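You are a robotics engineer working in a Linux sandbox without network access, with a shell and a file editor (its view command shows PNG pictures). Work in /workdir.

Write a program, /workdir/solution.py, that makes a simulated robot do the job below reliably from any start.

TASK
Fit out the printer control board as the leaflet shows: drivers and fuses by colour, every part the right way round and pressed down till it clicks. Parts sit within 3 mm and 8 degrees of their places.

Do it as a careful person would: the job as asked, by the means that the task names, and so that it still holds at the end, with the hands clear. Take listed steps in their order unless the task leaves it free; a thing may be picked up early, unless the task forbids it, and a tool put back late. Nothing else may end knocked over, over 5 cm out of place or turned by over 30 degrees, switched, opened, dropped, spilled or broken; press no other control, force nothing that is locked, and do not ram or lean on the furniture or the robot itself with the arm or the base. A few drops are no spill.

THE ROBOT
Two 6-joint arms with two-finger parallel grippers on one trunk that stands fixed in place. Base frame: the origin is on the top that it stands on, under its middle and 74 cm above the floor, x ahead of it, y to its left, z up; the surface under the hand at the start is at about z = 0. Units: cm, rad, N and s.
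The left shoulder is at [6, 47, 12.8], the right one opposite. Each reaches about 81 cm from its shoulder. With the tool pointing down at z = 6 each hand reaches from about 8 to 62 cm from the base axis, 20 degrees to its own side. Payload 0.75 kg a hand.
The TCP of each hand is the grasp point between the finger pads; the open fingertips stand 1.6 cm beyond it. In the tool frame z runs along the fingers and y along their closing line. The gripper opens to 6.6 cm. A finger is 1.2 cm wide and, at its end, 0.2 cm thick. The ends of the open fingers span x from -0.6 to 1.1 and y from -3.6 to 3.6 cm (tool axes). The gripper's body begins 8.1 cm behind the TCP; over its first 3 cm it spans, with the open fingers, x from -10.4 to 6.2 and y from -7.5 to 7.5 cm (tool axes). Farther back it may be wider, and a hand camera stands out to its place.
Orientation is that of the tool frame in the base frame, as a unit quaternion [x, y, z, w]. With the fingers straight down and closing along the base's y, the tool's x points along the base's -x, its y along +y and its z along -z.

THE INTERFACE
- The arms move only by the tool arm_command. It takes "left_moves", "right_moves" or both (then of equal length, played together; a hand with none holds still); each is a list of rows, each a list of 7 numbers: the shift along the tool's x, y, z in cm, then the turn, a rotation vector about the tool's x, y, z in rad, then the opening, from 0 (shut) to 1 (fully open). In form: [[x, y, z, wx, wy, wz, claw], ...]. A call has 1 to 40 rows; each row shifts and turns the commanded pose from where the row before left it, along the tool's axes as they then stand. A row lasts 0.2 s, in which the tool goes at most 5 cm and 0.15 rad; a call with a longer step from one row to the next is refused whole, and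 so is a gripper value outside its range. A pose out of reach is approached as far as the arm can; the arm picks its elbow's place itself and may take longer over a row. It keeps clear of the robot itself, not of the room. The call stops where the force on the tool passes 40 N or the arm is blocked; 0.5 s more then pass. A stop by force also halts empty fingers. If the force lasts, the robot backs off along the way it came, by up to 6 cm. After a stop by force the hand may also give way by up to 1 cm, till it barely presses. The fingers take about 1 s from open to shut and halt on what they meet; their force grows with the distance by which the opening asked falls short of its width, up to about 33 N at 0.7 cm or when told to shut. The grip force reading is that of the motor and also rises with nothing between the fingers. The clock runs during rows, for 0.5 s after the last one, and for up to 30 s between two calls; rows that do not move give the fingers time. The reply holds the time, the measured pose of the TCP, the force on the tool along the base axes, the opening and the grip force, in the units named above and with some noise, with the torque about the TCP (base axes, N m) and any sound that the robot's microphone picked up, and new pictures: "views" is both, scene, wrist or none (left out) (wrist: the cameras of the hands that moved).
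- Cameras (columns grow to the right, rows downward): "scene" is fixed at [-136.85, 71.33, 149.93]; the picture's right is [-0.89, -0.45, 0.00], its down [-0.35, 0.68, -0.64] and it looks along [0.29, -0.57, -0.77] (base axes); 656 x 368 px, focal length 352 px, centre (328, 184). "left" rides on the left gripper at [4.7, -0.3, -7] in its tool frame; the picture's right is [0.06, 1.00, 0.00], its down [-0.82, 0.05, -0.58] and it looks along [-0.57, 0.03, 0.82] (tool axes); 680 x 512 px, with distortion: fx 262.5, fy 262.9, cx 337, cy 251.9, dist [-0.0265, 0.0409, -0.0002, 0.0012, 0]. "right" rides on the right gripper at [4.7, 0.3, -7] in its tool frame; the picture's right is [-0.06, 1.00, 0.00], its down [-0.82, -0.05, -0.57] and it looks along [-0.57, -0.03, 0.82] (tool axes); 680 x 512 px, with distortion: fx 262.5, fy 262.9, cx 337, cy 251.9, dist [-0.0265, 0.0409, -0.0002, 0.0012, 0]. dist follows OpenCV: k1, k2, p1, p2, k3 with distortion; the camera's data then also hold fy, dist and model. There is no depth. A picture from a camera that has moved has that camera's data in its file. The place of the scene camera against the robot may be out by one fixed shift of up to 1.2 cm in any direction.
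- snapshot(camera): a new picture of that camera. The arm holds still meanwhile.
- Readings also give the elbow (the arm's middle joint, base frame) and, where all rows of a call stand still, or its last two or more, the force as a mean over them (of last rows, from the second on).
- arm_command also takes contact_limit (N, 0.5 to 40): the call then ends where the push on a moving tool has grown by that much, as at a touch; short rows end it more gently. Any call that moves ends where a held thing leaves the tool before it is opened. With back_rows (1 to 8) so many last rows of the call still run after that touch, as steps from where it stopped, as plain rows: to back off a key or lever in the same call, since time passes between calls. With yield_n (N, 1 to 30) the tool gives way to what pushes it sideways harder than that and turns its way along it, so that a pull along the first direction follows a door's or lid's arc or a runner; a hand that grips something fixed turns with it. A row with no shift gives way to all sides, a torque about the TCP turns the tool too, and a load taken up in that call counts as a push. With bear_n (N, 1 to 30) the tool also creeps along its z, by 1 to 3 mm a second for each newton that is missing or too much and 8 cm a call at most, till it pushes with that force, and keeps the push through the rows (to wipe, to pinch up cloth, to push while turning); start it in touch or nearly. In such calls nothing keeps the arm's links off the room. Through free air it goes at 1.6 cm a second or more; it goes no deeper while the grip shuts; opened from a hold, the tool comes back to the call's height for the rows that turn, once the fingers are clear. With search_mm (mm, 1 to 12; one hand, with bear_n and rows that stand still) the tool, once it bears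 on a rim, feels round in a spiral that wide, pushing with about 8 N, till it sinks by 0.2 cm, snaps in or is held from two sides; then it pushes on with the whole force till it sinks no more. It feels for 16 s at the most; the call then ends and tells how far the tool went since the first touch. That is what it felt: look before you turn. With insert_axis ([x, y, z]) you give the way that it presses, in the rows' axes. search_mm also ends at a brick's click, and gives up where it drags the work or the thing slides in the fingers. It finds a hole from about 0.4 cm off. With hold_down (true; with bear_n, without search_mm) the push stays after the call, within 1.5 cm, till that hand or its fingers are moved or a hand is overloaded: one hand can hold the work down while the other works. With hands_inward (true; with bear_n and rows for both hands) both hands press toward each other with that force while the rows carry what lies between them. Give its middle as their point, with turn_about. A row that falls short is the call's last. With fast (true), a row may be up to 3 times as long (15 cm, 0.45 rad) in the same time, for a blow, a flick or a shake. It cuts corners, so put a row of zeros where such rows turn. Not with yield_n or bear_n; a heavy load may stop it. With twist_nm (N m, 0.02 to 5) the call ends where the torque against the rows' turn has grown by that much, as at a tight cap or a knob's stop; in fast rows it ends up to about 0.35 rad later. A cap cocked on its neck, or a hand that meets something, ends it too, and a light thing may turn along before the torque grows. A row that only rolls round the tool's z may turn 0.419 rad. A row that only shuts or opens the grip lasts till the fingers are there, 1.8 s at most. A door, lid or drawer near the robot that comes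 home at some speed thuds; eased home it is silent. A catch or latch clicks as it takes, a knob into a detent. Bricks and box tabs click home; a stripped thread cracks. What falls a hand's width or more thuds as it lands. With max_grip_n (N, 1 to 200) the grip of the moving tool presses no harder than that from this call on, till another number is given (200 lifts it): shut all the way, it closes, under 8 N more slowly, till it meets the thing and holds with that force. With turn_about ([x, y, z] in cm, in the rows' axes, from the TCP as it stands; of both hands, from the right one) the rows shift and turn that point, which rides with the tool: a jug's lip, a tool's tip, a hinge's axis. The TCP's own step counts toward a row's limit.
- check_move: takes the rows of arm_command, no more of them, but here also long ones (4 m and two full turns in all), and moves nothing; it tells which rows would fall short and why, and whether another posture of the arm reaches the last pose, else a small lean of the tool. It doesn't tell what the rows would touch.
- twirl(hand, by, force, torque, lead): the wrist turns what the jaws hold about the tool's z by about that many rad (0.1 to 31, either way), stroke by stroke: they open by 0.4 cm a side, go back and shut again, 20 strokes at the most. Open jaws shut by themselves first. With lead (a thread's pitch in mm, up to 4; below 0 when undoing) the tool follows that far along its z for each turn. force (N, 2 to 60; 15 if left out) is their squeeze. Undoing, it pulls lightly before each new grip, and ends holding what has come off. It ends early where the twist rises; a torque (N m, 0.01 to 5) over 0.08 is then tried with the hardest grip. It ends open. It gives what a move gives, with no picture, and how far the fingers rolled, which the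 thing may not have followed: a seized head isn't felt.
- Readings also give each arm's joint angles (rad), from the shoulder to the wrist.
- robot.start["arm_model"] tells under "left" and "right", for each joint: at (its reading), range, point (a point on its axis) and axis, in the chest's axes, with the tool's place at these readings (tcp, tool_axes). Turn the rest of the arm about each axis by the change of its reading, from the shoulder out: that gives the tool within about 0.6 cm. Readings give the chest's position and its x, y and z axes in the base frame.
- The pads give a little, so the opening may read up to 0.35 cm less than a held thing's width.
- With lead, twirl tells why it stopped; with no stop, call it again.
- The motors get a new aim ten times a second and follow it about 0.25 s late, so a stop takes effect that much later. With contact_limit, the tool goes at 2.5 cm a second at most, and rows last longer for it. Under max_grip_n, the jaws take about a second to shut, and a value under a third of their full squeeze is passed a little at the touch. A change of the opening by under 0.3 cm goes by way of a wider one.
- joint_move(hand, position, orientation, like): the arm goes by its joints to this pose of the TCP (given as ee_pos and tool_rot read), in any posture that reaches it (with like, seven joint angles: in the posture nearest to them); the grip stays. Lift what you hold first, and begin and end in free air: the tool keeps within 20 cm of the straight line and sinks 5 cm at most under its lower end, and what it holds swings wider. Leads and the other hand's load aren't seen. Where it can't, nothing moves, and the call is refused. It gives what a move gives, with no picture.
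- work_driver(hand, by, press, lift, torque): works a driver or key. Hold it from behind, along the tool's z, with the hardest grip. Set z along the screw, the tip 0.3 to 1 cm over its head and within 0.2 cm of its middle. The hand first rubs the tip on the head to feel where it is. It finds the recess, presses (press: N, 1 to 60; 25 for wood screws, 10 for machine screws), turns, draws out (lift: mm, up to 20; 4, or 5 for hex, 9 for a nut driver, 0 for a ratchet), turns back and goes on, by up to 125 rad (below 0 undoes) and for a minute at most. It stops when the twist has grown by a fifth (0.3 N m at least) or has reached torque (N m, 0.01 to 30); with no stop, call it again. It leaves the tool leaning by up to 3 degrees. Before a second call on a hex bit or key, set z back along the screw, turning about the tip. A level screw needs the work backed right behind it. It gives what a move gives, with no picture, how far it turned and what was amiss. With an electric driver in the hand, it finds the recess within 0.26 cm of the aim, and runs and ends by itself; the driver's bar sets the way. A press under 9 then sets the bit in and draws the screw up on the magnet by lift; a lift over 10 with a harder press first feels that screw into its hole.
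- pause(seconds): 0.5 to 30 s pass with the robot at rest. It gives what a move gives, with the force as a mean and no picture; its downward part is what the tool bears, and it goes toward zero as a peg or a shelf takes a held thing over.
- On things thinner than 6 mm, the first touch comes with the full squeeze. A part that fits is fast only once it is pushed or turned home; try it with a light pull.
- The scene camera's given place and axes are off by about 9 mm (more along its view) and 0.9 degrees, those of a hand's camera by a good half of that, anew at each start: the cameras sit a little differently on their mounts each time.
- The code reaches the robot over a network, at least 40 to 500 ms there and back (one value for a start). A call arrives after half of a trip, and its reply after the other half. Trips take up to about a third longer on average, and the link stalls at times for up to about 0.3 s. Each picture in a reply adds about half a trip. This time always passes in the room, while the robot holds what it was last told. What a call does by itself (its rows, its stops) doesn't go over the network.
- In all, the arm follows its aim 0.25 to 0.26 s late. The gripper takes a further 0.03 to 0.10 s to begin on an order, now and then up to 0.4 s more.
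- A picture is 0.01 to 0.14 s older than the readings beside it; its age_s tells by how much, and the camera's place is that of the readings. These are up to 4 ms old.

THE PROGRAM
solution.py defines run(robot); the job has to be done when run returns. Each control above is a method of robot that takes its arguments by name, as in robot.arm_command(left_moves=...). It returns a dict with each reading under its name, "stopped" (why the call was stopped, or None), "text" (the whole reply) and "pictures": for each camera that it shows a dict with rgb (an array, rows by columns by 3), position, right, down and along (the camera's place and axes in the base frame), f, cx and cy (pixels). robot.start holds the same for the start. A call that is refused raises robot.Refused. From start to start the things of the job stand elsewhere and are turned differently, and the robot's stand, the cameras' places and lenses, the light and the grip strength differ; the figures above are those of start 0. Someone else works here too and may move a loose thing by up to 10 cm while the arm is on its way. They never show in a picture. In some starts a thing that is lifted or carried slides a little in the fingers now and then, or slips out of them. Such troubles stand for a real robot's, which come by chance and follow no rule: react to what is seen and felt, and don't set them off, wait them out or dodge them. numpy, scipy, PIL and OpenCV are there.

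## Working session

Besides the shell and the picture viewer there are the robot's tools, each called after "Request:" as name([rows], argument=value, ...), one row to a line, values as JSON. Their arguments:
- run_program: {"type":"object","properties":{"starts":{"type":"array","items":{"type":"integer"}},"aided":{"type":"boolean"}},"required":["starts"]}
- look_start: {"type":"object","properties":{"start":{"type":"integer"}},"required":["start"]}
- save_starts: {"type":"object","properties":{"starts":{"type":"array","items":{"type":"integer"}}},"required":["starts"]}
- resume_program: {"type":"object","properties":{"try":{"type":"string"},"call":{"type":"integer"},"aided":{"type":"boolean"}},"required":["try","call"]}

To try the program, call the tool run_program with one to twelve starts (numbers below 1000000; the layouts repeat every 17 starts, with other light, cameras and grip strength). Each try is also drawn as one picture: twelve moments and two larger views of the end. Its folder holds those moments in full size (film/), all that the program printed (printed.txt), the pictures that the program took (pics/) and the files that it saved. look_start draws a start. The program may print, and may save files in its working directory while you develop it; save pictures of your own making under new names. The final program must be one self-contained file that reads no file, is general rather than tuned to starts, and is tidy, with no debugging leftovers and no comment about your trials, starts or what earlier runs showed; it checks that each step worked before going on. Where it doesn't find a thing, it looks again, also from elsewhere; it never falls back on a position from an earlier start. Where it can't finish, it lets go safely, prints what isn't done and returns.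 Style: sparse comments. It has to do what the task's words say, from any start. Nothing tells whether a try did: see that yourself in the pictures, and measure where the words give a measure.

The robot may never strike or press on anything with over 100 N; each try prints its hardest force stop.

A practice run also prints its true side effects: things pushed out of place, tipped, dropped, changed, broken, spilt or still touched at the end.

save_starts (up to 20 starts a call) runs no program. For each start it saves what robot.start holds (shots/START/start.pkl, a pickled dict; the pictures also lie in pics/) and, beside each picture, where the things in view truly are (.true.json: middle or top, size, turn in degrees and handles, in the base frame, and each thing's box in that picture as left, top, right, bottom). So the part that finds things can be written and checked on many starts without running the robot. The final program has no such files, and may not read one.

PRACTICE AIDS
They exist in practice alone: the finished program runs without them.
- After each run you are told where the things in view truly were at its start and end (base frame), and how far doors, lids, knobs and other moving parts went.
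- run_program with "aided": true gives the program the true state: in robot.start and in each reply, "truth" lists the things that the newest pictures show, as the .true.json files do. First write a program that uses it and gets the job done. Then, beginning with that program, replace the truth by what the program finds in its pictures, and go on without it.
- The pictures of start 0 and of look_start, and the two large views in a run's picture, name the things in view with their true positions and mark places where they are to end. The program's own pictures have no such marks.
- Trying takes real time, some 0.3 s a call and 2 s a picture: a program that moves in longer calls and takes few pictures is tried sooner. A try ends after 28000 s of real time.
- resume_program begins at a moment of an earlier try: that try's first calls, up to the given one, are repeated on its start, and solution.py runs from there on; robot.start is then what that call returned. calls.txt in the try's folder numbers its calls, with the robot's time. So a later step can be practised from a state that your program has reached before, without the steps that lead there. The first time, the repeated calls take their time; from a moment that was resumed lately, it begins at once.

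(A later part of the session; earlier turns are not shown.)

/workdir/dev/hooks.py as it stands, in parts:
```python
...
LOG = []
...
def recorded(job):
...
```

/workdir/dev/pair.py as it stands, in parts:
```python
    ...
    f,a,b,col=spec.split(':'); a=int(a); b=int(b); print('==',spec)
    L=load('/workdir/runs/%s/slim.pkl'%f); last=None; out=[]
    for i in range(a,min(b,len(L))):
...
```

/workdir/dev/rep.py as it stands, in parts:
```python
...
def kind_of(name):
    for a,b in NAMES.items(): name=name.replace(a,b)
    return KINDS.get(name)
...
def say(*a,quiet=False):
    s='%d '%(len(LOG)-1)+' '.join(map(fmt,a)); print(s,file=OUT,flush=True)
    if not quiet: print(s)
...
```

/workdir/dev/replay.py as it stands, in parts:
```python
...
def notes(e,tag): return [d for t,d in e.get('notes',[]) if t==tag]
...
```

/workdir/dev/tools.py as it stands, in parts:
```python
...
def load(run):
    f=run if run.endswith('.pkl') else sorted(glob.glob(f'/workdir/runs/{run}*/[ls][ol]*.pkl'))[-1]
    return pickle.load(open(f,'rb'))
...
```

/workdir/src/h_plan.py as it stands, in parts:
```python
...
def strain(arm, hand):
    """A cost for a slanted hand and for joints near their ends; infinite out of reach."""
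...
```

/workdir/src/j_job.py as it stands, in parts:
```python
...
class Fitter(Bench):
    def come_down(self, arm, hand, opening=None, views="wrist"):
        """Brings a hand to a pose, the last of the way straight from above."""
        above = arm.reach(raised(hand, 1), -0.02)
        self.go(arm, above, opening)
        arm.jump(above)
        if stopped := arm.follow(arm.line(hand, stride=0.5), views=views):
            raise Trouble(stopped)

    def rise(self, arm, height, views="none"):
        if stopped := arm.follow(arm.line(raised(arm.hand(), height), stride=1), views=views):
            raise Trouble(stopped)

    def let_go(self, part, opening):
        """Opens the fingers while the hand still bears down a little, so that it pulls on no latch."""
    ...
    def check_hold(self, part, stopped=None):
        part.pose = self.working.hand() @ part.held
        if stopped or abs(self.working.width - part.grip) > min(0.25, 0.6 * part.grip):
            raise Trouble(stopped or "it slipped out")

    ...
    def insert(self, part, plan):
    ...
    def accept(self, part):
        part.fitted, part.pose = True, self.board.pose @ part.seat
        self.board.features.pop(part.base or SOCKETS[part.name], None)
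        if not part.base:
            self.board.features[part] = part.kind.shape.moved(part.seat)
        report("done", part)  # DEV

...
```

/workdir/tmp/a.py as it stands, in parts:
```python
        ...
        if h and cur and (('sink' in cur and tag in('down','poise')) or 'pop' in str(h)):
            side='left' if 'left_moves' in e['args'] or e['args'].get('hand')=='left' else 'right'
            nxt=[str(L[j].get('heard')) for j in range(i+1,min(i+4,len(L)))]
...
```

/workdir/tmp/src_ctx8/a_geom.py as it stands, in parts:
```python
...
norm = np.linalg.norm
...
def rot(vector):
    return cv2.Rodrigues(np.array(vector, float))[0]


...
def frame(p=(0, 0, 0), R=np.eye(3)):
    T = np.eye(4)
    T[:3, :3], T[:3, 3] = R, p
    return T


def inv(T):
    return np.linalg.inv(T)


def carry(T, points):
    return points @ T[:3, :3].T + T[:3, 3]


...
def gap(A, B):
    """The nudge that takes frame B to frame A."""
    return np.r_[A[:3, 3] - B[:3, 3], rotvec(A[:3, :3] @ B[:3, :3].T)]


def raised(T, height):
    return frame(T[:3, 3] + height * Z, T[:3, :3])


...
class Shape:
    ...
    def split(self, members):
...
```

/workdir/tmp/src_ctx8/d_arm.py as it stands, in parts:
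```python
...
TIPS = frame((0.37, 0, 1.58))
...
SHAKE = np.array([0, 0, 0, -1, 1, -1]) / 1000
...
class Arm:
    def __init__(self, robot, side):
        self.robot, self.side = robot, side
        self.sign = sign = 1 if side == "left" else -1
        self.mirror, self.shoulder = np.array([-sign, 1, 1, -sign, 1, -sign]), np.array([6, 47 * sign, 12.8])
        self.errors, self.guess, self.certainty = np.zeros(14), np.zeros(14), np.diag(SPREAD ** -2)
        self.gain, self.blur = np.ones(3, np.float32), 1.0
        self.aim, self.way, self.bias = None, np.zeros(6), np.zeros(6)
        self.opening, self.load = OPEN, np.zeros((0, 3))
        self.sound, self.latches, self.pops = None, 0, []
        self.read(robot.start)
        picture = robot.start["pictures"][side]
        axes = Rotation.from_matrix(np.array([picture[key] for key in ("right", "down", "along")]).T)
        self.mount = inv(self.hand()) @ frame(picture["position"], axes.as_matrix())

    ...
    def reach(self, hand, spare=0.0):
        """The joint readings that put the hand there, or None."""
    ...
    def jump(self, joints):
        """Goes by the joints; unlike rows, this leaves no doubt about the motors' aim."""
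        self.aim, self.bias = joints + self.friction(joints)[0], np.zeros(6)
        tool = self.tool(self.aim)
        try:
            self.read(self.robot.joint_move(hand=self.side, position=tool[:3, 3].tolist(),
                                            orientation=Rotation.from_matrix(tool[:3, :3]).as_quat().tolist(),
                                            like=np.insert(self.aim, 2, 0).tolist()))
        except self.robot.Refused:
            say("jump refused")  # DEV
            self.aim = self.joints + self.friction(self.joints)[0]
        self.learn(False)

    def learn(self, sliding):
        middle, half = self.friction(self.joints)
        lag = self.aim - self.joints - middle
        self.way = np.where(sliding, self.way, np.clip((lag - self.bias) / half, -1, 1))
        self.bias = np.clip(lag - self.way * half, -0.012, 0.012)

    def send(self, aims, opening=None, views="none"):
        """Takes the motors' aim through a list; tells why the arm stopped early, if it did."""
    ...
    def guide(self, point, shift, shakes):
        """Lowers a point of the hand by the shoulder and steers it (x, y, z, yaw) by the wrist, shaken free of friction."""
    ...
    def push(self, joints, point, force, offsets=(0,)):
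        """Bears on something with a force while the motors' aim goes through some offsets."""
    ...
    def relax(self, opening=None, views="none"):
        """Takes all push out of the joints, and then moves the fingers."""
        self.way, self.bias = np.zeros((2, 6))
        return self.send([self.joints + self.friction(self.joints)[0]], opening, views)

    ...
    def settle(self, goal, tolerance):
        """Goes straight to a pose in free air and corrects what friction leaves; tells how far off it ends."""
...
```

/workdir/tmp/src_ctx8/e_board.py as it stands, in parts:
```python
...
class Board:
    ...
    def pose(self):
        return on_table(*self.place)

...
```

```bash
cd /workdir; cat src/i_bench.py
```

```text
from h_plan import *

# ---------------------------------------------------------------- what is known of the bench, and looking at it

TABLE = (np.eye(4), (-50, -99, -5), (99, 99, 0), "mat")
ROBOT = [(np.eye(4), (-9, -5.5, 0), (5.5, 5.5, 40), "mat")] + [
    (on_table(6, y, yaw * DEG), (-radius, -0.42 * radius, 0), (radius, 0.42 * radius, top), "black")
    for y in (-47, 47) for radius, top in ((7.5, 18), (10.5, 2)) for yaw in (0, 45, 90, 135)]
SURE = 1.9
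LOOKOUTS = {"left": [(37, 28), (37, 17), (37, 6), (17, 6), (17, 17), (19, 26)],
            "right": [(37, -42), (37, -31), (37, -20), (37, -9), (16, -9), (14, -20), (16, -29), (24, -41)]}
# Close looks: how the hand leans, and where the top of the part is in the hand's frame.
STANCES = [(-15, (0.5, 0, 2.2)), (0, (-1.5, 0, 2.4)), (0, (0.5, 0, 4.5)), (18, (-0.5, 0, 3)), (-30, (0.5, 0, 4)),
           (35, (0, 0, 4))]


class Trouble(Exception):
    """A step that did not work."""


class Part:
    def __init__(self, name, kind, seat, base=None):
        self.name, self.kind, self.seat, self.base = name, kind, seat, base
        self.pose = self.held = None
        self.seen = self.fitted = self.clicked = self.pressed = self.cleared = False
        self.grip = self.searches = self.offers = 0
        self.failed, self.leads, self.not_at, self.trouble = [], [], [], "not reached"

    @property
    def middle(self):
        return carry(self.pose, self.kind.shape.middle)

    def doubt(self, lead):
        return -lead.promise * 0.6 ** sum(norm((lead.middle - point)[:2]) < 1.5 for point in self.not_at)

    def mistaken_for(self, other):
        """Whether this part has only been guessed at, in the place that is now taken to be another's."""
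        placed = isinstance(other, Part) and self.pose is not None and other.pose is not None
        return placed and not self.seen and norm((self.middle - other.middle)[:2]) < 1.5

    def box(self):
        margin = 0.15 * (self.held is not None)
        return self.pose, self.kind.shape.lo - margin, self.kind.shape.hi + margin, self.kind.colour


def parts_in_order():
    """The leaflet's steps."""
    def plugged(name):
        return Part(name, KINDS[name], frame((*SOCKETS[name].middle[:2], PCB)))

    drivers = [plugged(f"{colour} driver") for colour in DRIVER_X]
    sinks = [Part(f"heat sink of the {each.name}", KINDS["heat sink"], raised(each.seat, 0.76), each) for each in drivers]
    others = ["radio", *(f"{colour} fuse" for colour in FUSE_X), "wide plug", "narrow plug", "relay", "stick", "card"]
    return [*drivers, *sinks, *map(plugged, others)]


class Bench:
    def __init__(self, robot):
        self.arms = [Arm(robot, side) for side in ("left", "right")]
        self.board, self.parts = Board(self.arms), parts_in_order()
        self.holders, self.leaflets, self.clutter, self.lookouts = {}, [], [], []
        self.working = None

    def boxes(self, *without):
        boxes = [TABLE, *ROBOT, *self.leaflets, *self.clutter]
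        if self.board.place is not None:
            boxes += [box for shape in (PLATE, *FITTINGS) if shape not in without for box in shape.placed(self.board.pose)]
        boxes += [box for number, pose in self.holders.items() if number not in without for box in HOLDERS[number].placed(pose)]
        return boxes + [part.box() for part in self.parts
                        if part.pose is not None and part not in without and not any(map(part.mistaken_for, without))]

    def space(self, *without):
        return Space(self.boxes(*without))

    def free_spots(self, part):
        """Places on the mat near the board with much room round them."""
        room = cv2.distanceTransform((~footprint(self.boxes(part)[1:], 0)).astype(np.uint8), cv2.DIST_L2, 5) * CELL
        worth, spots = np.minimum(room, 4) - 0.06 * norm((GRID - (30, 0)) * (1, 2), axis=2), []
        for _ in range(3):
            spots.append(np.r_[GRID.reshape(-1, 2)[worth.argmax()], 0])
            worth[norm(GRID - spots[-1][:2], axis=2) < 10] = -9
        return spots

    @staticmethod
    def parked(arm):
        return arm.reach(frame((27, 36 * arm.sign, 20), facing(-60 * arm.sign * DEG)))

    @staticmethod
    def travel(arm, joints, space, opening, views="none"):
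        if stopped := arm.follow(route(arm, joints, space, opening), opening, views):
            raise Trouble(stopped)

    def go(self, arm, joints, opening=None, views="none"):
        """Moves an arm through free air, the other one out of the way."""
        if joints is None:
            raise Trouble("out of reach")
        if self.working not in (None, arm):
            self.go(self.working, self.parked(self.working), OPEN)
        self.working, opening = arm, arm.opening if opening is None else opening
        self.travel(arm, joints, self.space(*(part for part in self.parts if part.held is not None)), opening, views)

    def look(self, arm, joints):
        self.go(arm, joints, OPEN, views="wrist")
        return arm.view()

    def get_bearings(self):
        """Looks over the whole bench with both hands, and calibrates the arms on the board."""
        views, near = [], []
        for arm in self.arms:
            arm.jump(self.parked(arm))
        for arm in self.arms:
            own = [self.look(arm, arm.reach(frame((x, y, 15.5), facing(-90 * arm.sign * DEG)))) for x, y in LOOKOUTS[arm.side]]
            arm.learn_camera(own)
            views += own
            own = [view for view in own if abs(view.camera[1, 3]) < 26]
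            self.board.locate(own)
            for yaw, lean, roll in np.array([(-90, -25, 0), (-10, 0, 15), (-160, -10, -15)]) * DEG:
                R = facing(yaw * arm.sign, lean) @ rot(roll * arm.sign * X)
                joints = arm.reach(frame(self.board.pose[:3, 3] + (0, 3 * arm.sign, 2) - R @ (2.5, 0, 8), R))
                if joints is not None:
                    own.append(self.look(arm, joints))
                    views.append(own[-1])
            near += own
        fitting = self.board.measure(near)
        say("board", self.board.place * (1, 1, 57.3), fitting)  # DEV
        note("calib", place=self.board.place, arms={a.side: dict(errors=a.errors, gain=a.gain, blur=a.blur, mount=a.mount) for a in self.arms})  # DEV
        if fitting < 3:
            raise Trouble("the board was not found")
        for view in views:
            view.camera = view.arm.camera(view.joints)
            self.lookouts.append((view.arm, view.joints))
        return views

    def candidates(self, views, kinds, allowed=True):
        """What might be a part of some kinds in some pictures, each with its promise."""
        trays = [HOLDERS[number].placed(pose)[0] for number, pose in self.holders.items()]
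        chart = Chart(views, 1 + 1.3 * footprint(PLATE.placed(self.board.pose), 0) + 0.6 * footprint(trays, 0))
        allowed = allowed & ~footprint(ROBOT + self.leaflets, 1) & (abs(GRID - (28, -6)) < (29, 43)).all(2)
        bulky = Space(ROBOT + [box for box in self.clutter if min(box[2][:2]) > 1.75])
        known, space, found = self.boxes(), self.space(), []
        for kind in kinds:
            for point in chart.spots(kind.colour, known, allowed)[:12]:
                if best := best_views(views, point, 3):
                    lead = recognise(best, kind, point, space, False, self.slots(kind, point))
                    lead.promise = max(lead.score + 2, 0.1) * (0.4 if bulky.distances(point[None]).min() < 1.5 else 1)
                    if lead.fit < 0.2:
                        lead.pose, lead.middle = frame(point - 0.7 * Z), point
                    found.append(lead)
        return found

    def take_stock(self, views):
        """Finds the holders, the leaflet, the loose parts and what else lies about."""
        loose = [part for part in self.parts if not part.fitted]
        for part in loose:
            part.pose, part.seen = None, False
        chart = Chart(views, 0.6)
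        self.holders, self.leaflets, self.clutter = self.holders | chart.holders(), chart.leaflets(), []
        self.clutter = chart.clutter(self.boxes()[1:])
        found = self.candidates(views, dict.fromkeys(part.kind for part in loose))
        for part in loose:
            part.leads = [lead for lead in found if lead.kind is part.kind]
            if part.kind.name == "card" and 0 in self.holders and not part.not_at:
                part.pose = self.holders[0] @ SLOTS["card"][0]
        for part, lead in sorted(((part, lead) for part in loose for lead in part.leads), key=lambda pair: Part.doubt(*pair)):
            free = all(other.pose is None or norm((other.middle - lead.middle)[:2]) > 1.5 for other in loose)
            if part.pose is None and lead.fit > 0.2 and free:
                part.pose, part.leads = lead.pose, [other for other in part.leads if other is not lead]
        self.clutter = []
        self.clutter = chart.clutter(self.boxes()[1:])
        note("stock", views=[v.index for v in views], boxes=self.boxes())  # DEV

    def slots(self, kind, point):
        """The poses near a point in which a part would stand in the holder or in the board."""
        poses = [self.board.pose @ part.seat for part in self.parts if part.kind is kind and not part.fitted]
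        poses += [self.holders[0] @ slot for slot in SLOTS.get(kind.name.split()[-1], ()) if 0 in self.holders]
        return [T for T in poses if norm((T[:3, 3] - point)[:2]) < 2]

    def viewpoint(self, part, views):
        """An arm and its joints for a close, free look at a part from another side than before."""
        point = part.middle
        top = np.r_[point[:2], max(carry(part.pose, part.kind.shape.corners)[:, 2].max(), 1.2)]
        others, space, options = self.space(part), self.space(), []
        sides = [(view.camera[:2, 3] - point[:2]) / (view.camera[2, 3] - point[2]) for view in views]
        for arm, yaw, (rank, (lean, spot)) in itertools.product(self.arms, range(0, 360, 20), enumerate(STANCES)):
            R = facing(yaw * DEG, lean * DEG)
            hand = frame(top - R @ spot, R)
            joints = arm.reach(hand, 0.05)
            if joints is not None and all(view.arm is arm for view in views):
                eye = arm.camera(joints)[:3, 3]
                alike = sum(np.exp(-(norm((eye - point)[:2] / (eye - point)[2] - side) / 0.55) ** 2) for side in sides)
                travel = 0.15 * abs(joints - arm.joints).max() + 0.5 * (arm is not self.working) - 0.05 * arm.sign * point[1]
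                from_behind = part.kind.marked_in_front * part.pose[:3, 1] @ (eye - point) / norm(eye - point)
                options.append((0.15 * rank + 4 * alike + travel + 1.5 * from_behind, arm, joints, hand, eye))
        best = (np.inf, None, None)
        for cost, arm, joints, hand, eye in sorted(options, key=lambda option: option[0]):
            if cost < best[0] and space.room(hand, hand_balls(OPEN)) > 0.9:
                hidden = others.cast(eye, ring(*point[:2], 1.6, 1.6, (point[2] + top[2]) / 2) - eye)[1] < 0.97
                best = min(best, (cost + 3 * hidden.mean(), arm, joints), key=lambda option: option[0])
        return best[1:]

    def place_holders(self, views, point):
        """Corrects the poses of the holders near a point by their slots."""
        for number, pose in self.holders.items():
            if Space(HOLDERS[number].placed(pose)).distances(point[None]).min() < 3:
                space, T = self.space(number), pose
                prior = inv(doubt_about(pose[:3, 3], pose, np.eye(3), (0.4, 0.4, 0.02), (0.001, 0.001, 0.04)))
                for resolution in (4, 10):
                    slots = [slot for slot in map(Shape, zip(HOLDERS[number].solids[1:]))]
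                    pairs = [(Crop(view, carry(T, slot.middle), 3, resolution, space), slot)
                             for slot in slots for view in best_views(views, carry(T, slot.middle), 2)]
                    T = refine(pairs, T, prior, pose, slack=0.05)[0]
                say("holder", number, gap(T, pose)[[0, 1, 5]] * (10, 10, 57), quiet=True)  # DEV
                self.holders[number] = on_table(*T[:2, 3], heading(T))

    def outdone(self, part, found, views):
        """Whether a larger part of a like colour explains the same pixels better."""
        if part.kind.name not in RIVALS:
            return False
        kind = KINDS[RIVALS[part.kind.name]]
        rival = recognise(views, kind, found.middle, self.space(part), True, [])
        space = Space([TABLE, (rival.pose, kind.shape.lo - 0.3, kind.shape.hi + 0.3, kind.colour)])
        eyes = [view.camera[:3, 3] for view in views]
        say("rival", rival.score / found.score, [space.cast(eye, (found.middle - eye)[None])[0][0] for eye in eyes], quiet=True)  # DEV
        return rival.score > found.score and all(space.cast(eye, (found.middle - eye)[None])[0] == kind.colour for eye in eyes)

    def examine(self, part):
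        """Takes close looks at where a part is thought to be, till they leave no doubt; gives what they show."""
        kind, views = part.kind, [self.look(*self.viewpoint(part, []))]
        while len(views) < 4:
            views.append(self.look(*self.viewpoint(part, views)))
            if len(views) == 2:
                self.place_holders(views, part.middle)
            for _ in range(2):
                point = part.middle
                found = recognise(views, kind, point, self.space(part), True, self.slots(kind, point), [part.pose])
                report("exam", part, found, views, point=point, boxes=self.boxes(part), hints=[part.pose, *self.slots(kind, point)])  # DEV
                if found.belief < 0.6 * SURE or self.outdone(part, found, views):
                    return SimpleNamespace(belief=0)
                part.pose = found.pose
                if norm((found.middle - point)[:2]) < 0.9:
                    break
            if found.belief > SURE and found.lead > 0.5:
                break
        return found

    def follow_leads(self, part, count):
        """Examines a part's pose and its likeliest leads, and keeps the best; less is asked after each vain search."""
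        leads = sorted(part.leads, key=part.doubt)
        poses, part.leads = [part.pose] * (part.pose is not None) + [lead.pose for lead in leads[:count]], leads[count:]
        best = SimpleNamespace(belief=max(SURE - 0.25 * part.searches, 1.4), pose=None)
        for part.pose in poses:
            point, found = part.middle, self.examine(part)
            best = max(best, found, key=lambda each: each.belief)
            if best.belief > SURE:
                break
            part.not_at.append(point)
        part.pose, part.seen = best.pose, best.pose is not None
        if part.seen:
            self.clutter = [box for box in self.clutter if Space([box]).distances(part.middle[None]).min() > 0.3]
            for other in self.parts:
                other.pose = None if other.mistaken_for(part) else other.pose
        return part.seen

    def find(self, part):
        """Makes sure of a part's pose: where it was, else near by, else anywhere."""
        if part.pose is not None:
            last = part.middle
            if self.follow_leads(part, 0 if part.seen else min(sum(lead.promise > 3 for lead in part.leads), 2)):
                return
            nearest = sorted(self.lookouts, key=lambda at: norm(carry(at[0].hand(at[1]), 15 * Z - 2 * X) - last))[:4]
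            views = [self.look(*at) for at in sorted(nearest, key=lambda at: at[0] is not self.working)]
            part.leads += self.candidates(views, [part.kind], norm(GRID - last[:2], axis=2) < 15)
        if not self.follow_leads(part, 5):
            part.searches += 1
            self.take_stock([self.look(*at) for at in self.lookouts])
            raise Trouble("not found")

    def board_in(self, view):
        """The board's pose as one picture shows it."""
        pose, pairs = self.board.pose, []
        for owner, shape in self.board.features.items():
            point = carry(pose, shape.middle)
            if norm(point - view.camera[:3, 3]) < 22 and view.window(carry(inv(view.camera) @ pose, shape.corners), 0):
                pairs.append((Crop(view, point, norm(shape.size) / 2 + 0.8, 40, self.space(owner)), shape))
        doubt = doubt_about(view.arm.hand(view.joints)[:3, 3], pose, np.eye(3), 0.15, 0.006)
        return refine(pairs, refine(pairs, pose, inv(doubt), rounds=4, soften=1.5)[0], inv(doubt), pose, slack=0.025)[0]

    def track(self, part, view, pivot, axes, shifts, turns, offsets=((0, 0, 0),)):
        """Fits a part in one picture, near where it is thought to be."""
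        patches, found = [Patch(view, part.kind, part.middle, 40, self.space(part))], []
        doubt = doubt_about(pivot, part.pose, axes, shifts, turns)
        for T in (frame(axes @ offset) @ part.pose for offset in offsets):
            found.append(adjust(patches, part.kind, adjust(patches, part.kind, T, doubt, soften=1.5).pose, doubt, T))
        return max(found, key=lambda each: each.score)
```

```bash
cd /workdir; cat src/h_plan.py; cat src/f_space.py; sed -n 1,30p src/e_board.py; cat dev/build.py
```

```text
from g_scene import *

# ---------------------------------------------------------------- choosing a grasp


@functools.lru_cache
def grasps(kind):
    """Ways to hold a part, in families of one width and direction: (width, hands in the part's frame, costs)."""
    shape, families = kind.shape, []
    for axis in (0, 1):
        across, width = 1 - axis, float(shape.size[axis])
        outer = shape.boxes[shape.boxes[:, 1, axis] > shape.hi[axis] - 0.05]
        face = np.zeros((3600, 3))
        face[:, [across, 2]] = (np.indices((60, 60)).reshape(2, -1).T + 0.5) / 60
        face = (shape.lo + face * shape.size) * (1 - np.eye(3)[axis])
        inside = (outer[:, None, 0] < face) & (face < outer[:, None, 1])
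        face = face[inside[..., [across, 2]].all(2).any(0)]
        for sign, tilt in itertools.product((1, -1), np.arange(-180, 180, 7.5) * DEG):
            closing = sign * np.eye(3)[axis]
            along = rot(tilt * closing) @ -Z
            R = np.c_[np.cross(closing, along), closing, along]
            x, _, z = (face @ R).T
            tips = np.array([(x.mean() + side, 0, z.min() + depth) for side in (0, -0.25, 0.25, -0.5, 0.5)
                             for depth in (0.2, 0.27, 0.34, 0.42, 0.5, 0.6, 0.7, 0.8, 0.9, 1.05, 1.2, 1.5)])
            back, aside = tips[:, 2:] - z, x - tips[:, :1]
            touch = (back > 0) & (aside > -0.485 - 0.36 * back) & (aside < 0.485 + 0.2 * back)
            area = touch.sum(1) * shape.size[across] * shape.size[2] / 3600
            off_axis = abs(touch @ face[:, across]) / (touch.sum(1) + 1)
            costs = 1 / np.sqrt(np.minimum(area, 1.2) + 1e-3) + 1.5 * off_axis + 0.15 * back.max(1)
            costs += 2 * np.maximum(back.min(1) - 0.25, 0) + 0.3 * abs(tips[:, 0] - x.mean())
            order = [k for k in np.argsort(costs) if area[k] > 0.03]
            if order:
                families.append((width, np.array([frame(R @ tips[k], R) for k in order]), costs[order]))
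    return families


def strain(arm, hand):
    """A cost for a slanted hand and for joints near their ends; infinite out of reach."""
    slant = np.arccos(max(-1, min(-hand[2, 2], 1))) / DEG
    joints = arm.reach(hand, 0.05) if slant < 62 else None
    if joints is None or arm.reach(raised(hand, 3), 0.02) is None:
        return np.inf
    return (slant / 42) ** 2 + 0.5 * np.exp(-abs(joints[:, None] - LIMITS) / 0.2).sum()


def roomy(space, hands, width):
    """For some hands close to each other, whether there is room for them, shut on a part."""
    balls = hand_balls(width)
    if space.room(hands[0], balls) < -1.5:
        return np.zeros(len(hands), bool)
    tips = (balls[balls[:, 2] > -0.5, :3] @ hands[:, :3, :3].mT + hands[:, None, :3, 3]).reshape(-1, 3)
    near = space.distances(tips[:1])[:, 0] < 5
    return space.distances(tips, near).min(0, initial=1).reshape(len(hands), -1).min(1) > 0.06


def squeeze(space, hand, width):
    """A cost for how tight it is where the open hand comes straight down, and the opening that suits best."""
    options = [(np.inf, width)]
    for play in (0.55, 0.35, 0.2):
        balls, room = hand_balls(width + 2 * play), 0.4
        for height in (0, 0.5, 1.2, 2.4):
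            room = min(room, space.room(raised(hand, height), balls, 0.4))
            if room < 0.03:
                break
        else:
            options.append((0.1 / (room + 0.05) + 0.12 / play, width + 2 * play))
            if room > 0.39:
                break
    return min(options)


NO_PLAN = SimpleNamespace(cost=np.inf)
COST = operator.attrgetter("cost")


def plan_moves(arms, kind, start, goals, space, failed=()):
    """For each goal, the cheapest arm and grasp that take a part there; grasps like those that failed cost more."""
    usable, plans = [], []
    for (width, hands, costs), arm in itertools.product(grasps(kind), arms):
        if (first := strain(arm, start @ hands[0])) < np.inf:
            first += sum(np.exp(-norm(gap(hands[0], grasp)[3:]) / 0.5) for grasp in failed)
            fits = roomy(space, start @ hands, width)
            if fits.any():
                usable.append((arm, width, hands[fits], first + costs[fits], {}))
    for goal in goals:
        best = NO_PLAN
        seconds = [strain(arm, goal @ hands[0]) for arm, _, hands, *_ in usable]
        for second, (arm, width, hands, costs, taking) in sorted(zip(seconds, usable), key=lambda each: each[0] + each[1][3][0]):
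            for k in np.flatnonzero(roomy(space, goal @ hands, width))[:16] if second + costs[0] + 0.9 < best.cost else ():
                if k not in taking and second + costs[k] + 0.9 < best.cost:
                    taking[k] = squeeze(space, start @ hands[k], width)
                if k in taking and (cost := second + costs[k] + taking[k][0]) + 0.45 < best.cost:
                    leaving, loose = squeeze(space, goal @ hands[k], width)
                    best = min(best, SimpleNamespace(cost=cost + leaving, arm=arm, grasp=hands[k], width=width,
                                                     wide=taking[k][1], loose=loose, goal=goal), key=COST)
        plans.append(best)
    return plans


def stopovers(kind, spots):
    """Poses in which a part rests on the table, each with a cost for how easily it would tip."""
    for up in UPS[:6]:
        heights = kind.shape.vertices @ up
        slender = np.ptp(heights) / sorted(np.ptp(kind.shape.vertices[heights < heights.min() + 0.16], axis=0) + 0.01)[1]
        if slender < 3.5:
            for spot, R in itertools.product(spots, [lying(up, yaw) for yaw in YAWS]):
                yield 0.3 * slender, frame(spot + np.ptp(heights) / 2 * Z - R @ kind.shape.middle, R)


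def plan_stopover(arms, kind, start, seats, space, spots, failed):
    """The move to the pose on the table from which, even if it lands askew, a part gets best to its seat."""
    costs, poses = zip(*stopovers(kind, spots))
    onward = np.min([list(map(COST, plan_moves(arms, kind, seat, poses, space))) for seat in seats], 0)
    askew = grey_dilation(np.minimum(onward, 30).reshape(-1, len(YAWS)), (1, 3), mode="wrap").ravel()
    plans = plan_moves(arms, kind, start, poses, space, failed)
    costs = [0.5 * plan.cost + cost + 9 * (norm(gap(pose, start)) < 0.7) for plan, cost, pose in zip(plans, costs, poses)]
    best = np.argmin(costs + np.minimum(onward, 30) + 0.1 * askew)
    return plans[best], onward[best]


# ---------------------------------------------------------------- freeing a part that is stuck

BACK = frame(-8 * Z)


def plan_pull(arms, kind, start, holder, pose, boxes, failed):
    """A grasp on a part in a holder, with the pose in which the other, shut hand keeps the holder from tipping up."""
    def leverage(spot):
        return min((holder.hi[k] + sign * spot[k]) / max(holder.hi[k] + sign * point[k], 0.1) for k in (0, 1) for sign in (1, -1))

    def possible(hand):
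        in_reach = strain(helper, hand) + strain(helper, hand @ BACK) < np.inf and helper.reach(hand @ BACK)[0] < 1.4
        return in_reach and space.room(raised(hand, 0.4), hand_balls(0)) > 0.15

    arm, helper = sorted(arms, key=lambda arm: norm(arm.shoulder - start[:3, 3]))
    point, space, steps = (inv(pose) @ start)[:3, 3], Space(boxes), np.arange(-7, 7.1)
    away = np.arctan2(*(start[:3, 3] - helper.shoulder)[1::-1])
    turns = [facing(away + yaw * DEG, lean * DEG) @ rot(roll * DEG * Z)
             for lean in (-45, -35) for yaw in (0, -25, 25) for roll in range(0, 360, 45)]
    spots = [np.array([x, y, 0.6]) for x in steps for y in steps if abs(x) < holder.hi[0] - 1 and norm((x, y) - point[:2]) > 3]
    for spot in sorted(spots, key=leverage, reverse=True)[:25]:
        hands = filter(possible, (frame(carry(pose, spot), R) for R in turns))
        for hand in sorted(hands, key=lambda hand: (carry(hand, BODY[:, :3]) @ rot(away * Z)[:, 0]).max())[:1]:
            taken = Space(boxes + hand_boxes(raised(hand, 0.5), 0) + hand_boxes(raised(hand, 1.5), 0))
            plan = plan_moves([arm], kind, start, [raised(start, 1)], taken, failed)[0]
            if plan.cost < 9:
                plan.helper, plan.holding = helper, hand
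                return plan
    return NO_PLAN


def over_pcb(points):
    return (abs(points[..., :2]) < PLATE.boxes[1, 1, :2] + 0.1).all(-1)


def way_off(outline, fingers, space):
    """The cost and the steps of the way that slides points of a part and of the fingers off the PCB."""
    pivot, step = outline.mean(0) * (1, 1, 0), 0.125
    cells = np.dstack(np.meshgrid(np.arange(-14, 14, step), np.arange(-10, 10, step), 0, indexing="ij")) + pivot % step
    points, yaws = np.vstack([outline, fingers]) - pivot, np.arange(-5, 6) * 15 * DEG
    rooms = {z: space.distances(cells.reshape(-1, 3) + z * Z).min(0).reshape(cells.shape[:2]) for z in set(points[:, 2].round(2))}
    tolls, free = [], []
    for turned in (points @ rot(-yaw * Z) for yaw in yaws):
        room = np.min([np.roll(rooms[z], -np.rint(point[:2] / step).astype(int), (0, 1))
                       for point, z in zip(turned, points[:, 2].round(2))], 0)
        tolls.append(step * (1 + (0.25 / np.maximum(room + 0.05, 0.02)) ** 2))
        free.append(~np.any([over_pcb(cells + point) for point in turned[:len(outline)]], 0))
    (columns, rows), tolls = cells.shape[:2], np.ravel(tolls)
    lengths = {1: 1, rows: 1, rows - 1: 1.4, rows + 1: 1.4, rows * columns: 2}
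    graph = diags([(tolls[k:] + tolls[:-k]) / 2 * length for k, length in lengths.items()], list(lengths), format="csr")
    costs, onward, _ = dijkstra(graph, False, np.flatnonzero(free), True, min_only=True)
    nodes = [len(yaws) // 2 * rows * columns + norm(cells - pivot, axis=2).argmin()]
    while onward[nodes[-1]] >= 0:
        nodes.append(onward[nodes[-1]])
    return costs[nodes[0]], [frame(cells[i, j], rot(yaws[k] * Z)) @ frame(-pivot)
                             for k, i, j in zip(*np.unravel_index(nodes, np.shape(free)))]


def plan_slide(arms, kind, start, board, space, fittings, failed):
    """The arm, the upright grasp on a part's top and the hand's way that bring the part off the board."""
    shape, best = kind.shape, NO_PLAN
    top = shape.boxes[shape.boxes[:, 1, 2] > shape.hi[2] - 0.45]
    lo, hi = top[:, 0].min(0), top[:, 1].max(0)
    corners = carry(inv(board) @ start, ring(*shape.middle[:2], *shape.size[:2], 0)) * (1, 1, 0) + (PCB + 0.05) * Z
    outline = np.linspace(corners, np.roll(corners, 1, 0), 6, endpoint=False).reshape(-1, 3)
    lowest = max(lo[2], PCB - start[2, 3]) + 0.1
    for axis, height in itertools.product((0, 1), {max(min(lowest + up, hi[2] - 0.3), lowest) for up in (0, 0.25, 0.65)}):
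        width, closing = float(hi[axis] - lo[axis]), np.eye(3)[axis]
        hands = [frame((*(lo + hi)[:2] / 2, height), np.c_[np.cross(Z, sign * closing), sign * closing, -Z]) for sign in (1, -1)]
        if squeeze(space, start @ hands[0], width)[0] == np.inf:
            continue
        fingers = carry(inv(board) @ start @ hands[0], hand_balls(width)[:, :3])
        toll, steps = way_off(outline, fingers[fingers[:, 2] < 3], fittings)
        for arm, hand in itertools.product(arms, hands):
            way = [board @ step @ inv(board) @ start @ hand for step in steps]
            sideways = sum(abs((b - a)[:3, 3] @ a[:3, 0]) for a, b in zip(way, way[1:])) / (0.125 * len(way))
            taking, wide = squeeze(space, way[0], width)
            cost = 0.15 * toll + taking + 2 * sideways + 0.6 / (hi[2] - height) + max(strain(arm, each) for each in way)
            cost += sum(norm(gap(hand, grasp)) < 0.2 for grasp in failed) * 1.5
            best = min(best, SimpleNamespace(cost=cost, arm=arm, grasp=hand, width=width, wide=wide, loose=wide, way=way), key=COST)
    return best
from e_board import *

# ---------------------------------------------------------------- free space and ways through it

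# Balls (x, y, z, radius) that cover the gripper's rail, camera, bracket and wrist.
BODY = np.array([(x, y, -9.2, 0.8) for x in (-2.1, 1.4) for y in np.linspace(-7.3, 7.3, 9)]
                + [(x, y, z, 0.8) for x, z in ((3.5, -9), (5, -8.5), (5.7, -9.6)) for y in (-0.9, 0.9)]
                + [(x, y, z, 1.2) for x, z in ((-5, -10.3), (-7.3, -10.5), (-9.4, -11), (-10.7, -13), (-11, -15.5))
                   for y in (-2.6, 0, 2.6)]
                + [(0, y, -11.5, 2.2) for y in (-6, 6)] + [(0, 0, z, 5.2) for z in (-15, -19, -23)])


@functools.lru_cache
def hand_balls(width):
    rings = np.vstack([finger(width, side, (0, 0.4, 0.9, 1.5, 2.2, 3, 4, 5.2, 6.8)) for side in (-1, 1)])
    points = np.linspace(rings[:, :2], rings[:, 2:], 4).reshape(-1, 3)
    return np.vstack([np.c_[points, -0.05 * points[:, 2]], BODY])


def hand_boxes(hand, width):
    return [(hand, ball[:3] - 0.9 * ball[3] - 0.8, ball[:3] + 0.9 * ball[3] + 0.8, "black") for ball in hand_balls(width)]


class Space:
    """Obstacles as boxes, each a frame with its least and most corner and its colour."""

    def __init__(self, boxes):
        frames, lo, hi, self.colours = map(np.array, zip(*boxes))
        self.axes, self.halves = frames[:, :3, :3], (hi - lo) / 2
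        self.middles = frames[:, :3, 3] + np.einsum("kij,kj->ki", self.axes, (lo + hi) / 2)

    def cast(self, origin, rays):
        """For each ray, the colour that it meets first and after how many of its lengths."""
        ahead, spokes = rays.mean(0) / norm(rays.mean(0)), self.middles - origin
        spread = np.arccos(np.min(rays @ ahead / norm(rays, axis=1)) - 1e-9)
        aside = norm(np.cross(spokes, ahead), axis=1) * np.cos(spread) - spokes @ ahead * np.sin(spread)
        near = aside < norm(self.halves, axis=1)
        start, way = -spokes[near, None] @ self.axes[near], rays @ self.axes[near] + 1e-9
        middle, half = -start / way, abs(self.halves[near, None] / way)
        enter, leave = np.maximum.reduce((middle - half).T).T, np.minimum.reduce((middle + half).T).T
        lengths = np.where((0 < enter) & (enter < leave), enter, np.inf)
        return self.colours[near][lengths.argmin(0)], lengths.min(0)

    def distances(self, points, which=slice(None)):
        beyond = abs((points - self.middles[which, None]) @ self.axes[which]) - self.halves[which, None]
        return norm(np.maximum(beyond, 0), axis=2) + np.minimum(beyond.max(2), 0)

    def room(self, T, balls, enough=3.0):
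        """How far balls that ride with a frame stay from the nearest obstacle."""
        points = carry(T, balls[:, :3])
        extent = (abs(self.axes) @ self.halves[..., None])[..., 0] + enough
        near = (abs(points - self.middles[:, None]) < extent[:, None] + balls[:, 3:]).all(2)
        boxes, used = near.any(1), near.any(0)
        return (self.distances(points[used], boxes) - balls[used, 3]).min(initial=enough)


def lifted(arm, joints, height, righting):
    """Joint readings that bring a hand up to a height, upright by a share, and in as far as it must come."""
    hand = arm.hand(joints)
    inward = (np.array([24, 22 * arm.sign, 0]) - hand[:3, 3]) * (1, 1, 0)
    for pull in 0.35 * righting + np.arange(0, 0.6, 0.03):
        shift = pull * inward + max(height - hand[2, 3], 0) * Z
        found = arm.reach(nudge(hand, np.r_[shift, righting * np.cross(Z, hand[:3, 2])]))
        if found is not None and abs(found - joints).max() < 2:
            return found
    return joints - 0.02 * max(height - hand[2, 3], 0) * np.eye(6)[1]


def route(arm, goal, space, opening):
    """The lowest way to the goal that keeps the hand and its load well clear."""
    balls = np.vstack([hand_balls(arm.width), hand_balls(opening), np.c_[arm.load, np.zeros(len(arm.load))]])
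    ends = [arm.hand(joints) for joints in (arm.joints, goal)]
    rooms, tips = np.array([space.room(end, balls) for end in ends]), np.array(ends)[:, :3, 3]
    best = (-np.inf, [])
    for height, righting in ((0, 0), (5, 0), (8, 0), (11, 0), (10, 0.4), (14, 0.7), (19, 1)):
        path = arm.sweep([arm.joints, *(lifted(arm, joints, height, righting) for joints in (arm.joints, goal)), goal])
        hands = [arm.hand(q) for a, b in zip([arm.joints] + path, path) for q in ((a + b) / 2, b)]
        spare = min(space.room(hand, balls) - min(2, *(rooms - 0.3 + 0.2 * norm(tips - hand[:3, 3], axis=1)))
                    for hand in hands)
        best = max(best, (spare, path), key=lambda option: option[0])
        if spare >= 0:
            break
    return best[1]
from d_arm import *

# ---------------------------------------------------------------- the board, which also calibrates the arms


class Board:
    def __init__(self, arms):
        self.arms, self.place, self.sightings = arms, None, []
        self.features = {shape: shape for shape in (*SOCKETS.values(), *CHIPS)}

    @property
    def pose(self):
        return on_table(*self.place)

    @staticmethod
    def seek(view, middle, span, steps):
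        """The place on a grid at which the coloured sockets show best, and how well."""
        small = cv2.resize(view.rgb, None, fx=0.5, fy=0.5, interpolation=cv2.INTER_AREA)
        x, y, yaw = (g.ravel() for g in np.meshgrid(*np.linspace(middle - span, middle + span, steps).T))
        score, maps = 0, {}
        for shape in SOCKETS.values():
            colour, (px, py, _) = shape.colours[-1], shape.boxes[-1].mean(0)
            if colour != "mirror":
                if colour not in maps:
                    spots = likeness(small, colour) * view.clear[::2, ::2]
                    maps[colour] = np.pad(np.sqrt(smooth(spots, 52 / (view.camera[2, 3] - 2))), 1)
                points = np.c_[x + px * np.cos(yaw) - py * np.sin(yaw), y + px * np.sin(yaw) + py * np.cos(yaw), 0 * x + 1.9]
                pixels = np.rint(view.project(carry(inv(view.camera), points)) / 2 + 0.75).astype(int)
                u, v = np.clip(pixels, 0, np.add(small.shape[1::-1], 1)).T
                score = score + maps[colour][v, u]
import sys,glob,re
mods=sorted(glob.glob('/workdir/src/[a-z]_*.py'))
names=[m.split('/')[-1][:-3] for m in mods]
out=[]
for f in mods+sys.argv[1:]:
    s=open(f).read()
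    s=re.sub(r'^from (%s|hooks) import \*\n+'%'|'.join(names),'',s,flags=re.M)
    if len(sys.argv)==1: s=re.sub(r'^.*# DEV\n','',s,flags=re.M)
    out.append(s.rstrip('\n'))
open('/workdir/solution.py','w').write('\n\n\n'.join(out)+'\n')
compile(open('/workdir/solution.py').read(),'s','exec')
```

```bash
cd /workdir; cat > dev/mkresume.py <<'E'
from replay import *
import sys,base64
def state(f,n):
    L=load('/workdir/runs/%s/slim.pkl'%f)
    c=[d for e in L for d in notes(e,'calib')][-1]
    aims={}; opening={'left':6.6,'right':6.6}
    for e in L[1:n+1]:
        a=e['args']
        if e['call']=='joint_move': aims[a['hand']]=frame(a['position'],Rotation.from_quat(a['orientation']).as_matrix())
        for s in opening:
            for r in a.get(s+'_moves',[]): aims[s]=aims[s]@frame(r[:3],rot(np.array(r[3:6]))); opening[s]=r[6]*6.6
    parts={}
    for e in L[:n+1]:
        for t,d in e.get('notes',[]):
            if 'name' in d:
                p=parts.setdefault(d['name'],{}); p.update(pose=d['found'] if t=='exam' else d['pose'],held=d['held'],done=t=='done'); cur=d['name']
                if 'goal' in d: p['goal']=d['goal']
    side='left' if 'left_moves' in L[n]['args'] or L[n]['args'].get('hand')=='left' else 'right'
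    return dict(calib=c,aims=aims,opening=opening,parts=parts,cur=cur,side=side,t=L[n]['time_s'],pos=L[n][side+'_ee_pos'],name='%s:%d'%(f,n))
S=[state(x.split(':')[0],int(x.split(':')[1])) for x in sys.argv[1:]]
open('/workdir/tmp/state.py','w').write('''import base64
STATES=pickle.loads(base64.b64decode(%r))
def restore(robot):
    S=min(STATES,key=lambda s:norm(np.subtract(s['pos'],robot.start[s['side']+'_ee_pos']))+0.01*abs(s['t']-robot.start['time_s']))
    print(S['name'],np.subtract(S['pos'],robot.start[S['side']+'_ee_pos'])*10)
    robot.start=dict(robot.start,heard=None,pictures={s:dict(position=[0,0,0],right=X,down=Y,along=Z) for s in('left','right')})
    F=Fitter(robot); F.board.place=S['calib']['place']
    for a in F.arms:
        a.aim=a.reach(S['aims'][a.side]@TIPS,-1); a.opening=S['opening'][a.side]
        a.__dict__.update(S['calib']['arms'][a.side]); a.learn(False)
        if a.side==S['side']: F.working=a
    for p in F.parts:
        d=S['parts'].get(p.name)
        if d:
            p.pose,p.seen,p.goal=d['pose'],True,d.get('goal')
            if d['done']: F.accept(p); F.working.latches+=1
            if p.name==S['cur']:
                part=p; p.held=d['held']; p.grip=F.working.width
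    return F,part
'''%base64.b64encode(pickle.dumps(S)))
E
cat > tmp/x.py <<'E'
def tr(tag,part,arm):
    e=LOG[-1]; T=e.get('truth') or []
    d=[t for t in T if kind_of(t['name']) is part.base.kind]
    s=[]
    if d:
        d=d[0]; k=min([t for t in T if 'sink' in t['name']],key=lambda t:norm(np.subtract(t['centre'],d['centre'])),default=d)
        s=[np.array(d['centre']),d['tilt'],np.array(k['centre']),k['tilt'],k['yaw']]
    say(tag,e.get('heard') or '',*s,'hand',(arm.hand()[:3,3]-part.goal[:3,3])*10,'F',arm.force,'w',arm.width)
def job(robot):
    F,part=restore(robot); arm=F.working; tr('start',part,arm)
    part.pose=arm.hand()@part.held; part.held=None
    arm.send([],3.0); tr('open',part,arm)
    F.rise(arm,2.5); tr('rise',part,arm)
    part.pose=part.goal
    hand=frame(carry(part.goal,1.6*Z),arm.hand()[:3,:3])
    F.come_down(arm,raised(hand,0.6),0,'none'); tr('above',part,arm)
    arm.guide(hand[:3,3],gap(raised(hand,0.3),arm.hand())[[0,1,2,5]],(-8,6,-4,0)); tr('guide',part,arm)
    start=arm.hand()
    for force in (1,2,4,6,8,11):
        arm.push(arm.reach(raised(start,arm.hand()[2,3]-start[2,3]),-1),hand[:3,3],-force*Z); tr('push%d'%force,part,arm)
    for force in (11,5,2,17,2):
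        arm.push(arm.reach(raised(start,arm.hand()[2,3]-start[2,3]),-1),hand[:3,3],-force*Z,np.outer((6,-6,0),SHAKE)); tr('shake%d'%force,part,arm)
    F.rise(arm,2); tr('rise',part,arm)
    drv=part.base
    g=frame((0,0,0.72),np.c_[Y,X,-Z]); opts=[g,g@frame(R=rot(np.pi*Z))]
    g=min(opts,key=lambda g:strain(arm,drv.pose@g))
    drv.fitted=False; F.board.features.pop(drv,None); part.pose=None
    plan=SimpleNamespace(arm=arm,grasp=g,width=2.03,wide=3.1,loose=3.1,goal=drv.pose,cost=0)
    drv.pose=raised(part.goal,-0.76)
    F.come_down(arm,raised(drv.pose@g,2.5),3.1)
    arm.settle(drv.pose@g,0.07); tr('around',part,arm)
    arm.relax(0); tr('grip',part,arm)
    drv.held=inv(arm.hand())@drv.pose; drv.grip=arm.width
    F.rise(arm,2.5); tr('lift',part,arm)
    F.look_at_held=lambda p,v:F.check_hold(p)
    try: F.insert(drv,plan)
    except Trouble as t: say(t)
    tr('insert',part,arm)
    F.let_go(drv,3.1); tr('let go',part,arm)
    F.rise(arm,3); tr('rise',part,arm)
    print([(i,e['heard']) for i,e in enumerate(LOG) if e.get('heard')])
run=recorded(job)
E
./py dev/mkresume.py 026_start38:158 026_start40:204 026_start35:177 026_start42:249 026_start36:270 && ./py dev/build.py dev/hooks.py dev/rep.py tmp/state.py tmp/x.py
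```

```text
(no output)
```

Request:
resume_program(try="026_start38", call=158, aided=true)

```text
start 38: the program ran to its end; ended at 480 s after 41 calls; force stops 0; side effects: none; picture: runs/027_start38/film.png
truly, at the start (base frame, cm): purple motor driver middle [25.9, 24.8, 0.6], turned -92.0 degrees; red motor driver middle [41.1, 0.1, 0.6], turned 87.0 degrees; yellow motor driver middle [36.2, 25.2, 0.6], turned 41.0 degrees; pink motor driver middle [31.3, 13.6, 1.2], turned -90.0 degrees; wide terminal plug middle [41.5, -11.2, 1.2], turned 60.0 degrees; narrow terminal plug middle [36.1, -35.0, 1.2], turned 5.0 degrees; radio module middle [27.6, -17.1, 0.8], turned -87.0 degrees; memory card middle [26.1, 18.6, 2.2], turned -90.0 degrees; memory stick middle [26.1, 13.2, 2.9], turned -90.0 degrees; heat sink middle [43.1, 22.0, 0.8], turned -41.0 degrees; heat sink middle [44.3, 13.1, 0.8], turned 82.0 degrees; fuse holder middle [31.7, -23.3, 0.7], turned -90.0 degrees; driver holder middle [31.7, 16.0, 0.9], turned -90.0 degrees; leaflet middle [57.2, -14.2, 13.3], turned -99.0 degrees; drive yoke middle [24.7, 29.8, 1.2], turned -90.0 degrees; retaining cap middle [38.2, 30.5, 0.8], turned -90.0 degrees
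truly, at the end (base frame, cm): purple motor driver middle [32.1, 4.0, 2.0], turned 90.0 degrees; red motor driver middle [32.1, 0.7, 2.0], turned -90.0 degrees; yellow motor driver middle [32.1, -2.6, 2.0], turned -91.0 degrees; pink motor driver middle [32.1, -5.9, 2.0], turned -90.0 degrees; brown fuse middle [17.3, -23.6, 0.3], turned 115.0 degrees; red fuse middle [12.2, -17.2, 0.3], turned -51.0 degrees; blue fuse middle [9.4, -11.8, 0.3], turned 28.0 degrees; wide terminal plug middle [41.5, -11.2, 1.2], turned 60.0 degrees; narrow terminal plug middle [36.1, -35.0, 1.2], turned 5.0 degrees; radio module middle [27.6, -17.1, 0.8], turned -87.0 degrees; memory stick middle [26.1, 13.3, 2.9], turned -90.0 degrees; heat sink middle [43.1, 22.0, 0.8], turned -41.0 degrees; heat sink middle [11.5, -21.7, 0.8], turned -31.0 degrees; heat sink middle [32.1, 4.0, 3.1], turned -90.0 degrees; driver holder middle [31.7, 16.1, 0.9], turned -90.0 degrees; fuse holder middle [31.7, -23.3, 0.7], turned -90.0 degrees
026_start38:158 [-0.2  0.1  0.1]
0 start  [32.1 4.0 2.0] 0 [32.0 4.0 3.4] 1 90.00 hand [-0.7 -0.1 8.9] F [-5.4 10.0 0.1] w 1.82
1 open  [32.1 4.0 2.0] 0 [32.1 4.0 3.2] 0 90.00 hand [-0.9 0.1 9.0] F [-4.0 6.4 -0.6] w 3.05
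2 rise  [32.1 4.0 2.0] 0 [32.1 4.0 3.2] 0 90.00 hand [-1.7 0.2 33.4] F [0.5 0.1 -7.7] w 3.05
5 above  [32.1 4.0 2.0] 0 [32.1 4.0 3.2] 0 90.00 hand [-0.6 -0.4 22.1] F [1.6 -2.4 5.1] w 0.01
6 guide  [32.1 4.0 2.0] 0 [32.1 4.0 3.2] 0 90.00 hand [-2.0 -0.2 17.8] F [3.8 -5.1 4.7] w 0.01
7 push1  [32.1 4.0 2.0] 0 [32.1 4.0 3.2] 0 90.00 hand [-2.7 -0.6 17.8] F [-0.7 -0.3 -1.1] w 0.01
8 push2  [32.1 4.0 2.0] 0 [32.1 4.0 3.2] 0 90.00 hand [-2.8 -0.6 17.8] F [2.3 -4.1 2.1] w 0.01
9 push4 snap [32.1 4.0 2.0] 0 [32.1 4.0 3.1] 0 90.00 hand [-2.9 0.0 15.8] F [0.1 -0.5 0.8] w 0.01
10 push6  [32.1 4.0 2.0] 0 [32.1 4.0 3.1] 0 90.00 hand [-3.1 0.3 15.6] F [2.7 -3.4 7.4] w 0.01
11 push8  [32.1 4.0 2.0] 0 [32.1 4.0 3.1] 0 90.00 hand [-3.1 0.2 15.6] F [-4.1 6.4 7.3] w 0.01
12 push11  [32.1 4.0 2.0] 0 [32.1 4.0 3.1] 1 90.00 hand [-3.0 0.0 15.6] F [3.5 -6.4 16.4] w 0.01
13 shake11  [32.1 4.0 2.0] 0 [32.1 4.0 3.1] 0 90.00 hand [-3.1 0.2 15.6] F [-4.6 7.0 9.1] w 0.01
14 shake5  [32.1 4.0 2.0] 0 [32.1 4.0 3.1] 0 90.00 hand [-3.0 -0.0 15.6] F [1.4 -3.5 7.9] w 0.01
15 shake2  [32.1 4.0 2.0] 0 [32.1 4.0 3.1] 0 90.00 hand [-3.0 -0.0 15.6] F [-1.1 1.1 2.1] w 0.01
16 shake17  [32.1 4.0 2.0] 0 [32.1 4.0 3.1] 1 90.00 hand [-2.8 0.2 15.5] F [0.3 -1.2 17.7] w 0.01
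17 shake2  [32.1 4.0 2.0] 0 [32.1 4.0 3.1] 0 90.00 hand [-2.9 -0.2 15.6] F [-0.9 0.2 2.6] w 0.01
18 rise  [32.1 4.0 2.0] 0 [32.1 4.0 3.1] 0 90.00 hand [-3.9 0.2 33.8] F [1.2 -0.3 -8.1] w 0.01
25 around  [32.1 4.0 2.0] 0 [32.1 4.0 3.1] 0 90.00 hand [-0.7 0.1 -0.5] F [-9.6 14.3 -1.3] w 3.10
26 grip  [32.1 4.0 2.0] 0 [32.1 4.0 3.1] 0 90.00 hand [-0.8 -0.3 -0.6] F [8.2 -13.7 0.3] w 1.88
27 lift pop [32.0 4.1 4.5] 0 [32.0 4.1 5.5] 0 90.00 hand [-2.1 1.0 23.6] F [0.5 0.0 -7.1] w 1.88
38 insert  [32.1 4.0 2.0] 0 [32.1 4.0 3.0] 0 -90.00 hand [2.7 -0.2 -1.5] F [0.3 -1.0 26.6] w 1.88
40 let go  [32.1 4.0 2.0] 0 [32.1 4.0 3.1] 0 -90.00 hand [2.1 0.1 -1.0] F [-3.7 3.8 -1.8] w 3.05
41 rise  [32.1 4.0 2.0] 0 [32.1 4.0 3.1] 0 -90.00 hand [1.7 1.5 29.0] F [1.0 -1.0 -7.5] w 3.05
[(9, 'snap'), (27, 'pop')]
calls 42 pics 2 real 76 cpu 1
```

```bash
cd /workdir; sed -i '/drv.pose=raised(part.goal,-0.76)/d' tmp/x.py; ./py dev/build.py dev/hooks.py dev/rep.py tmp/state.py tmp/x.py
```

```text
(no output)
```

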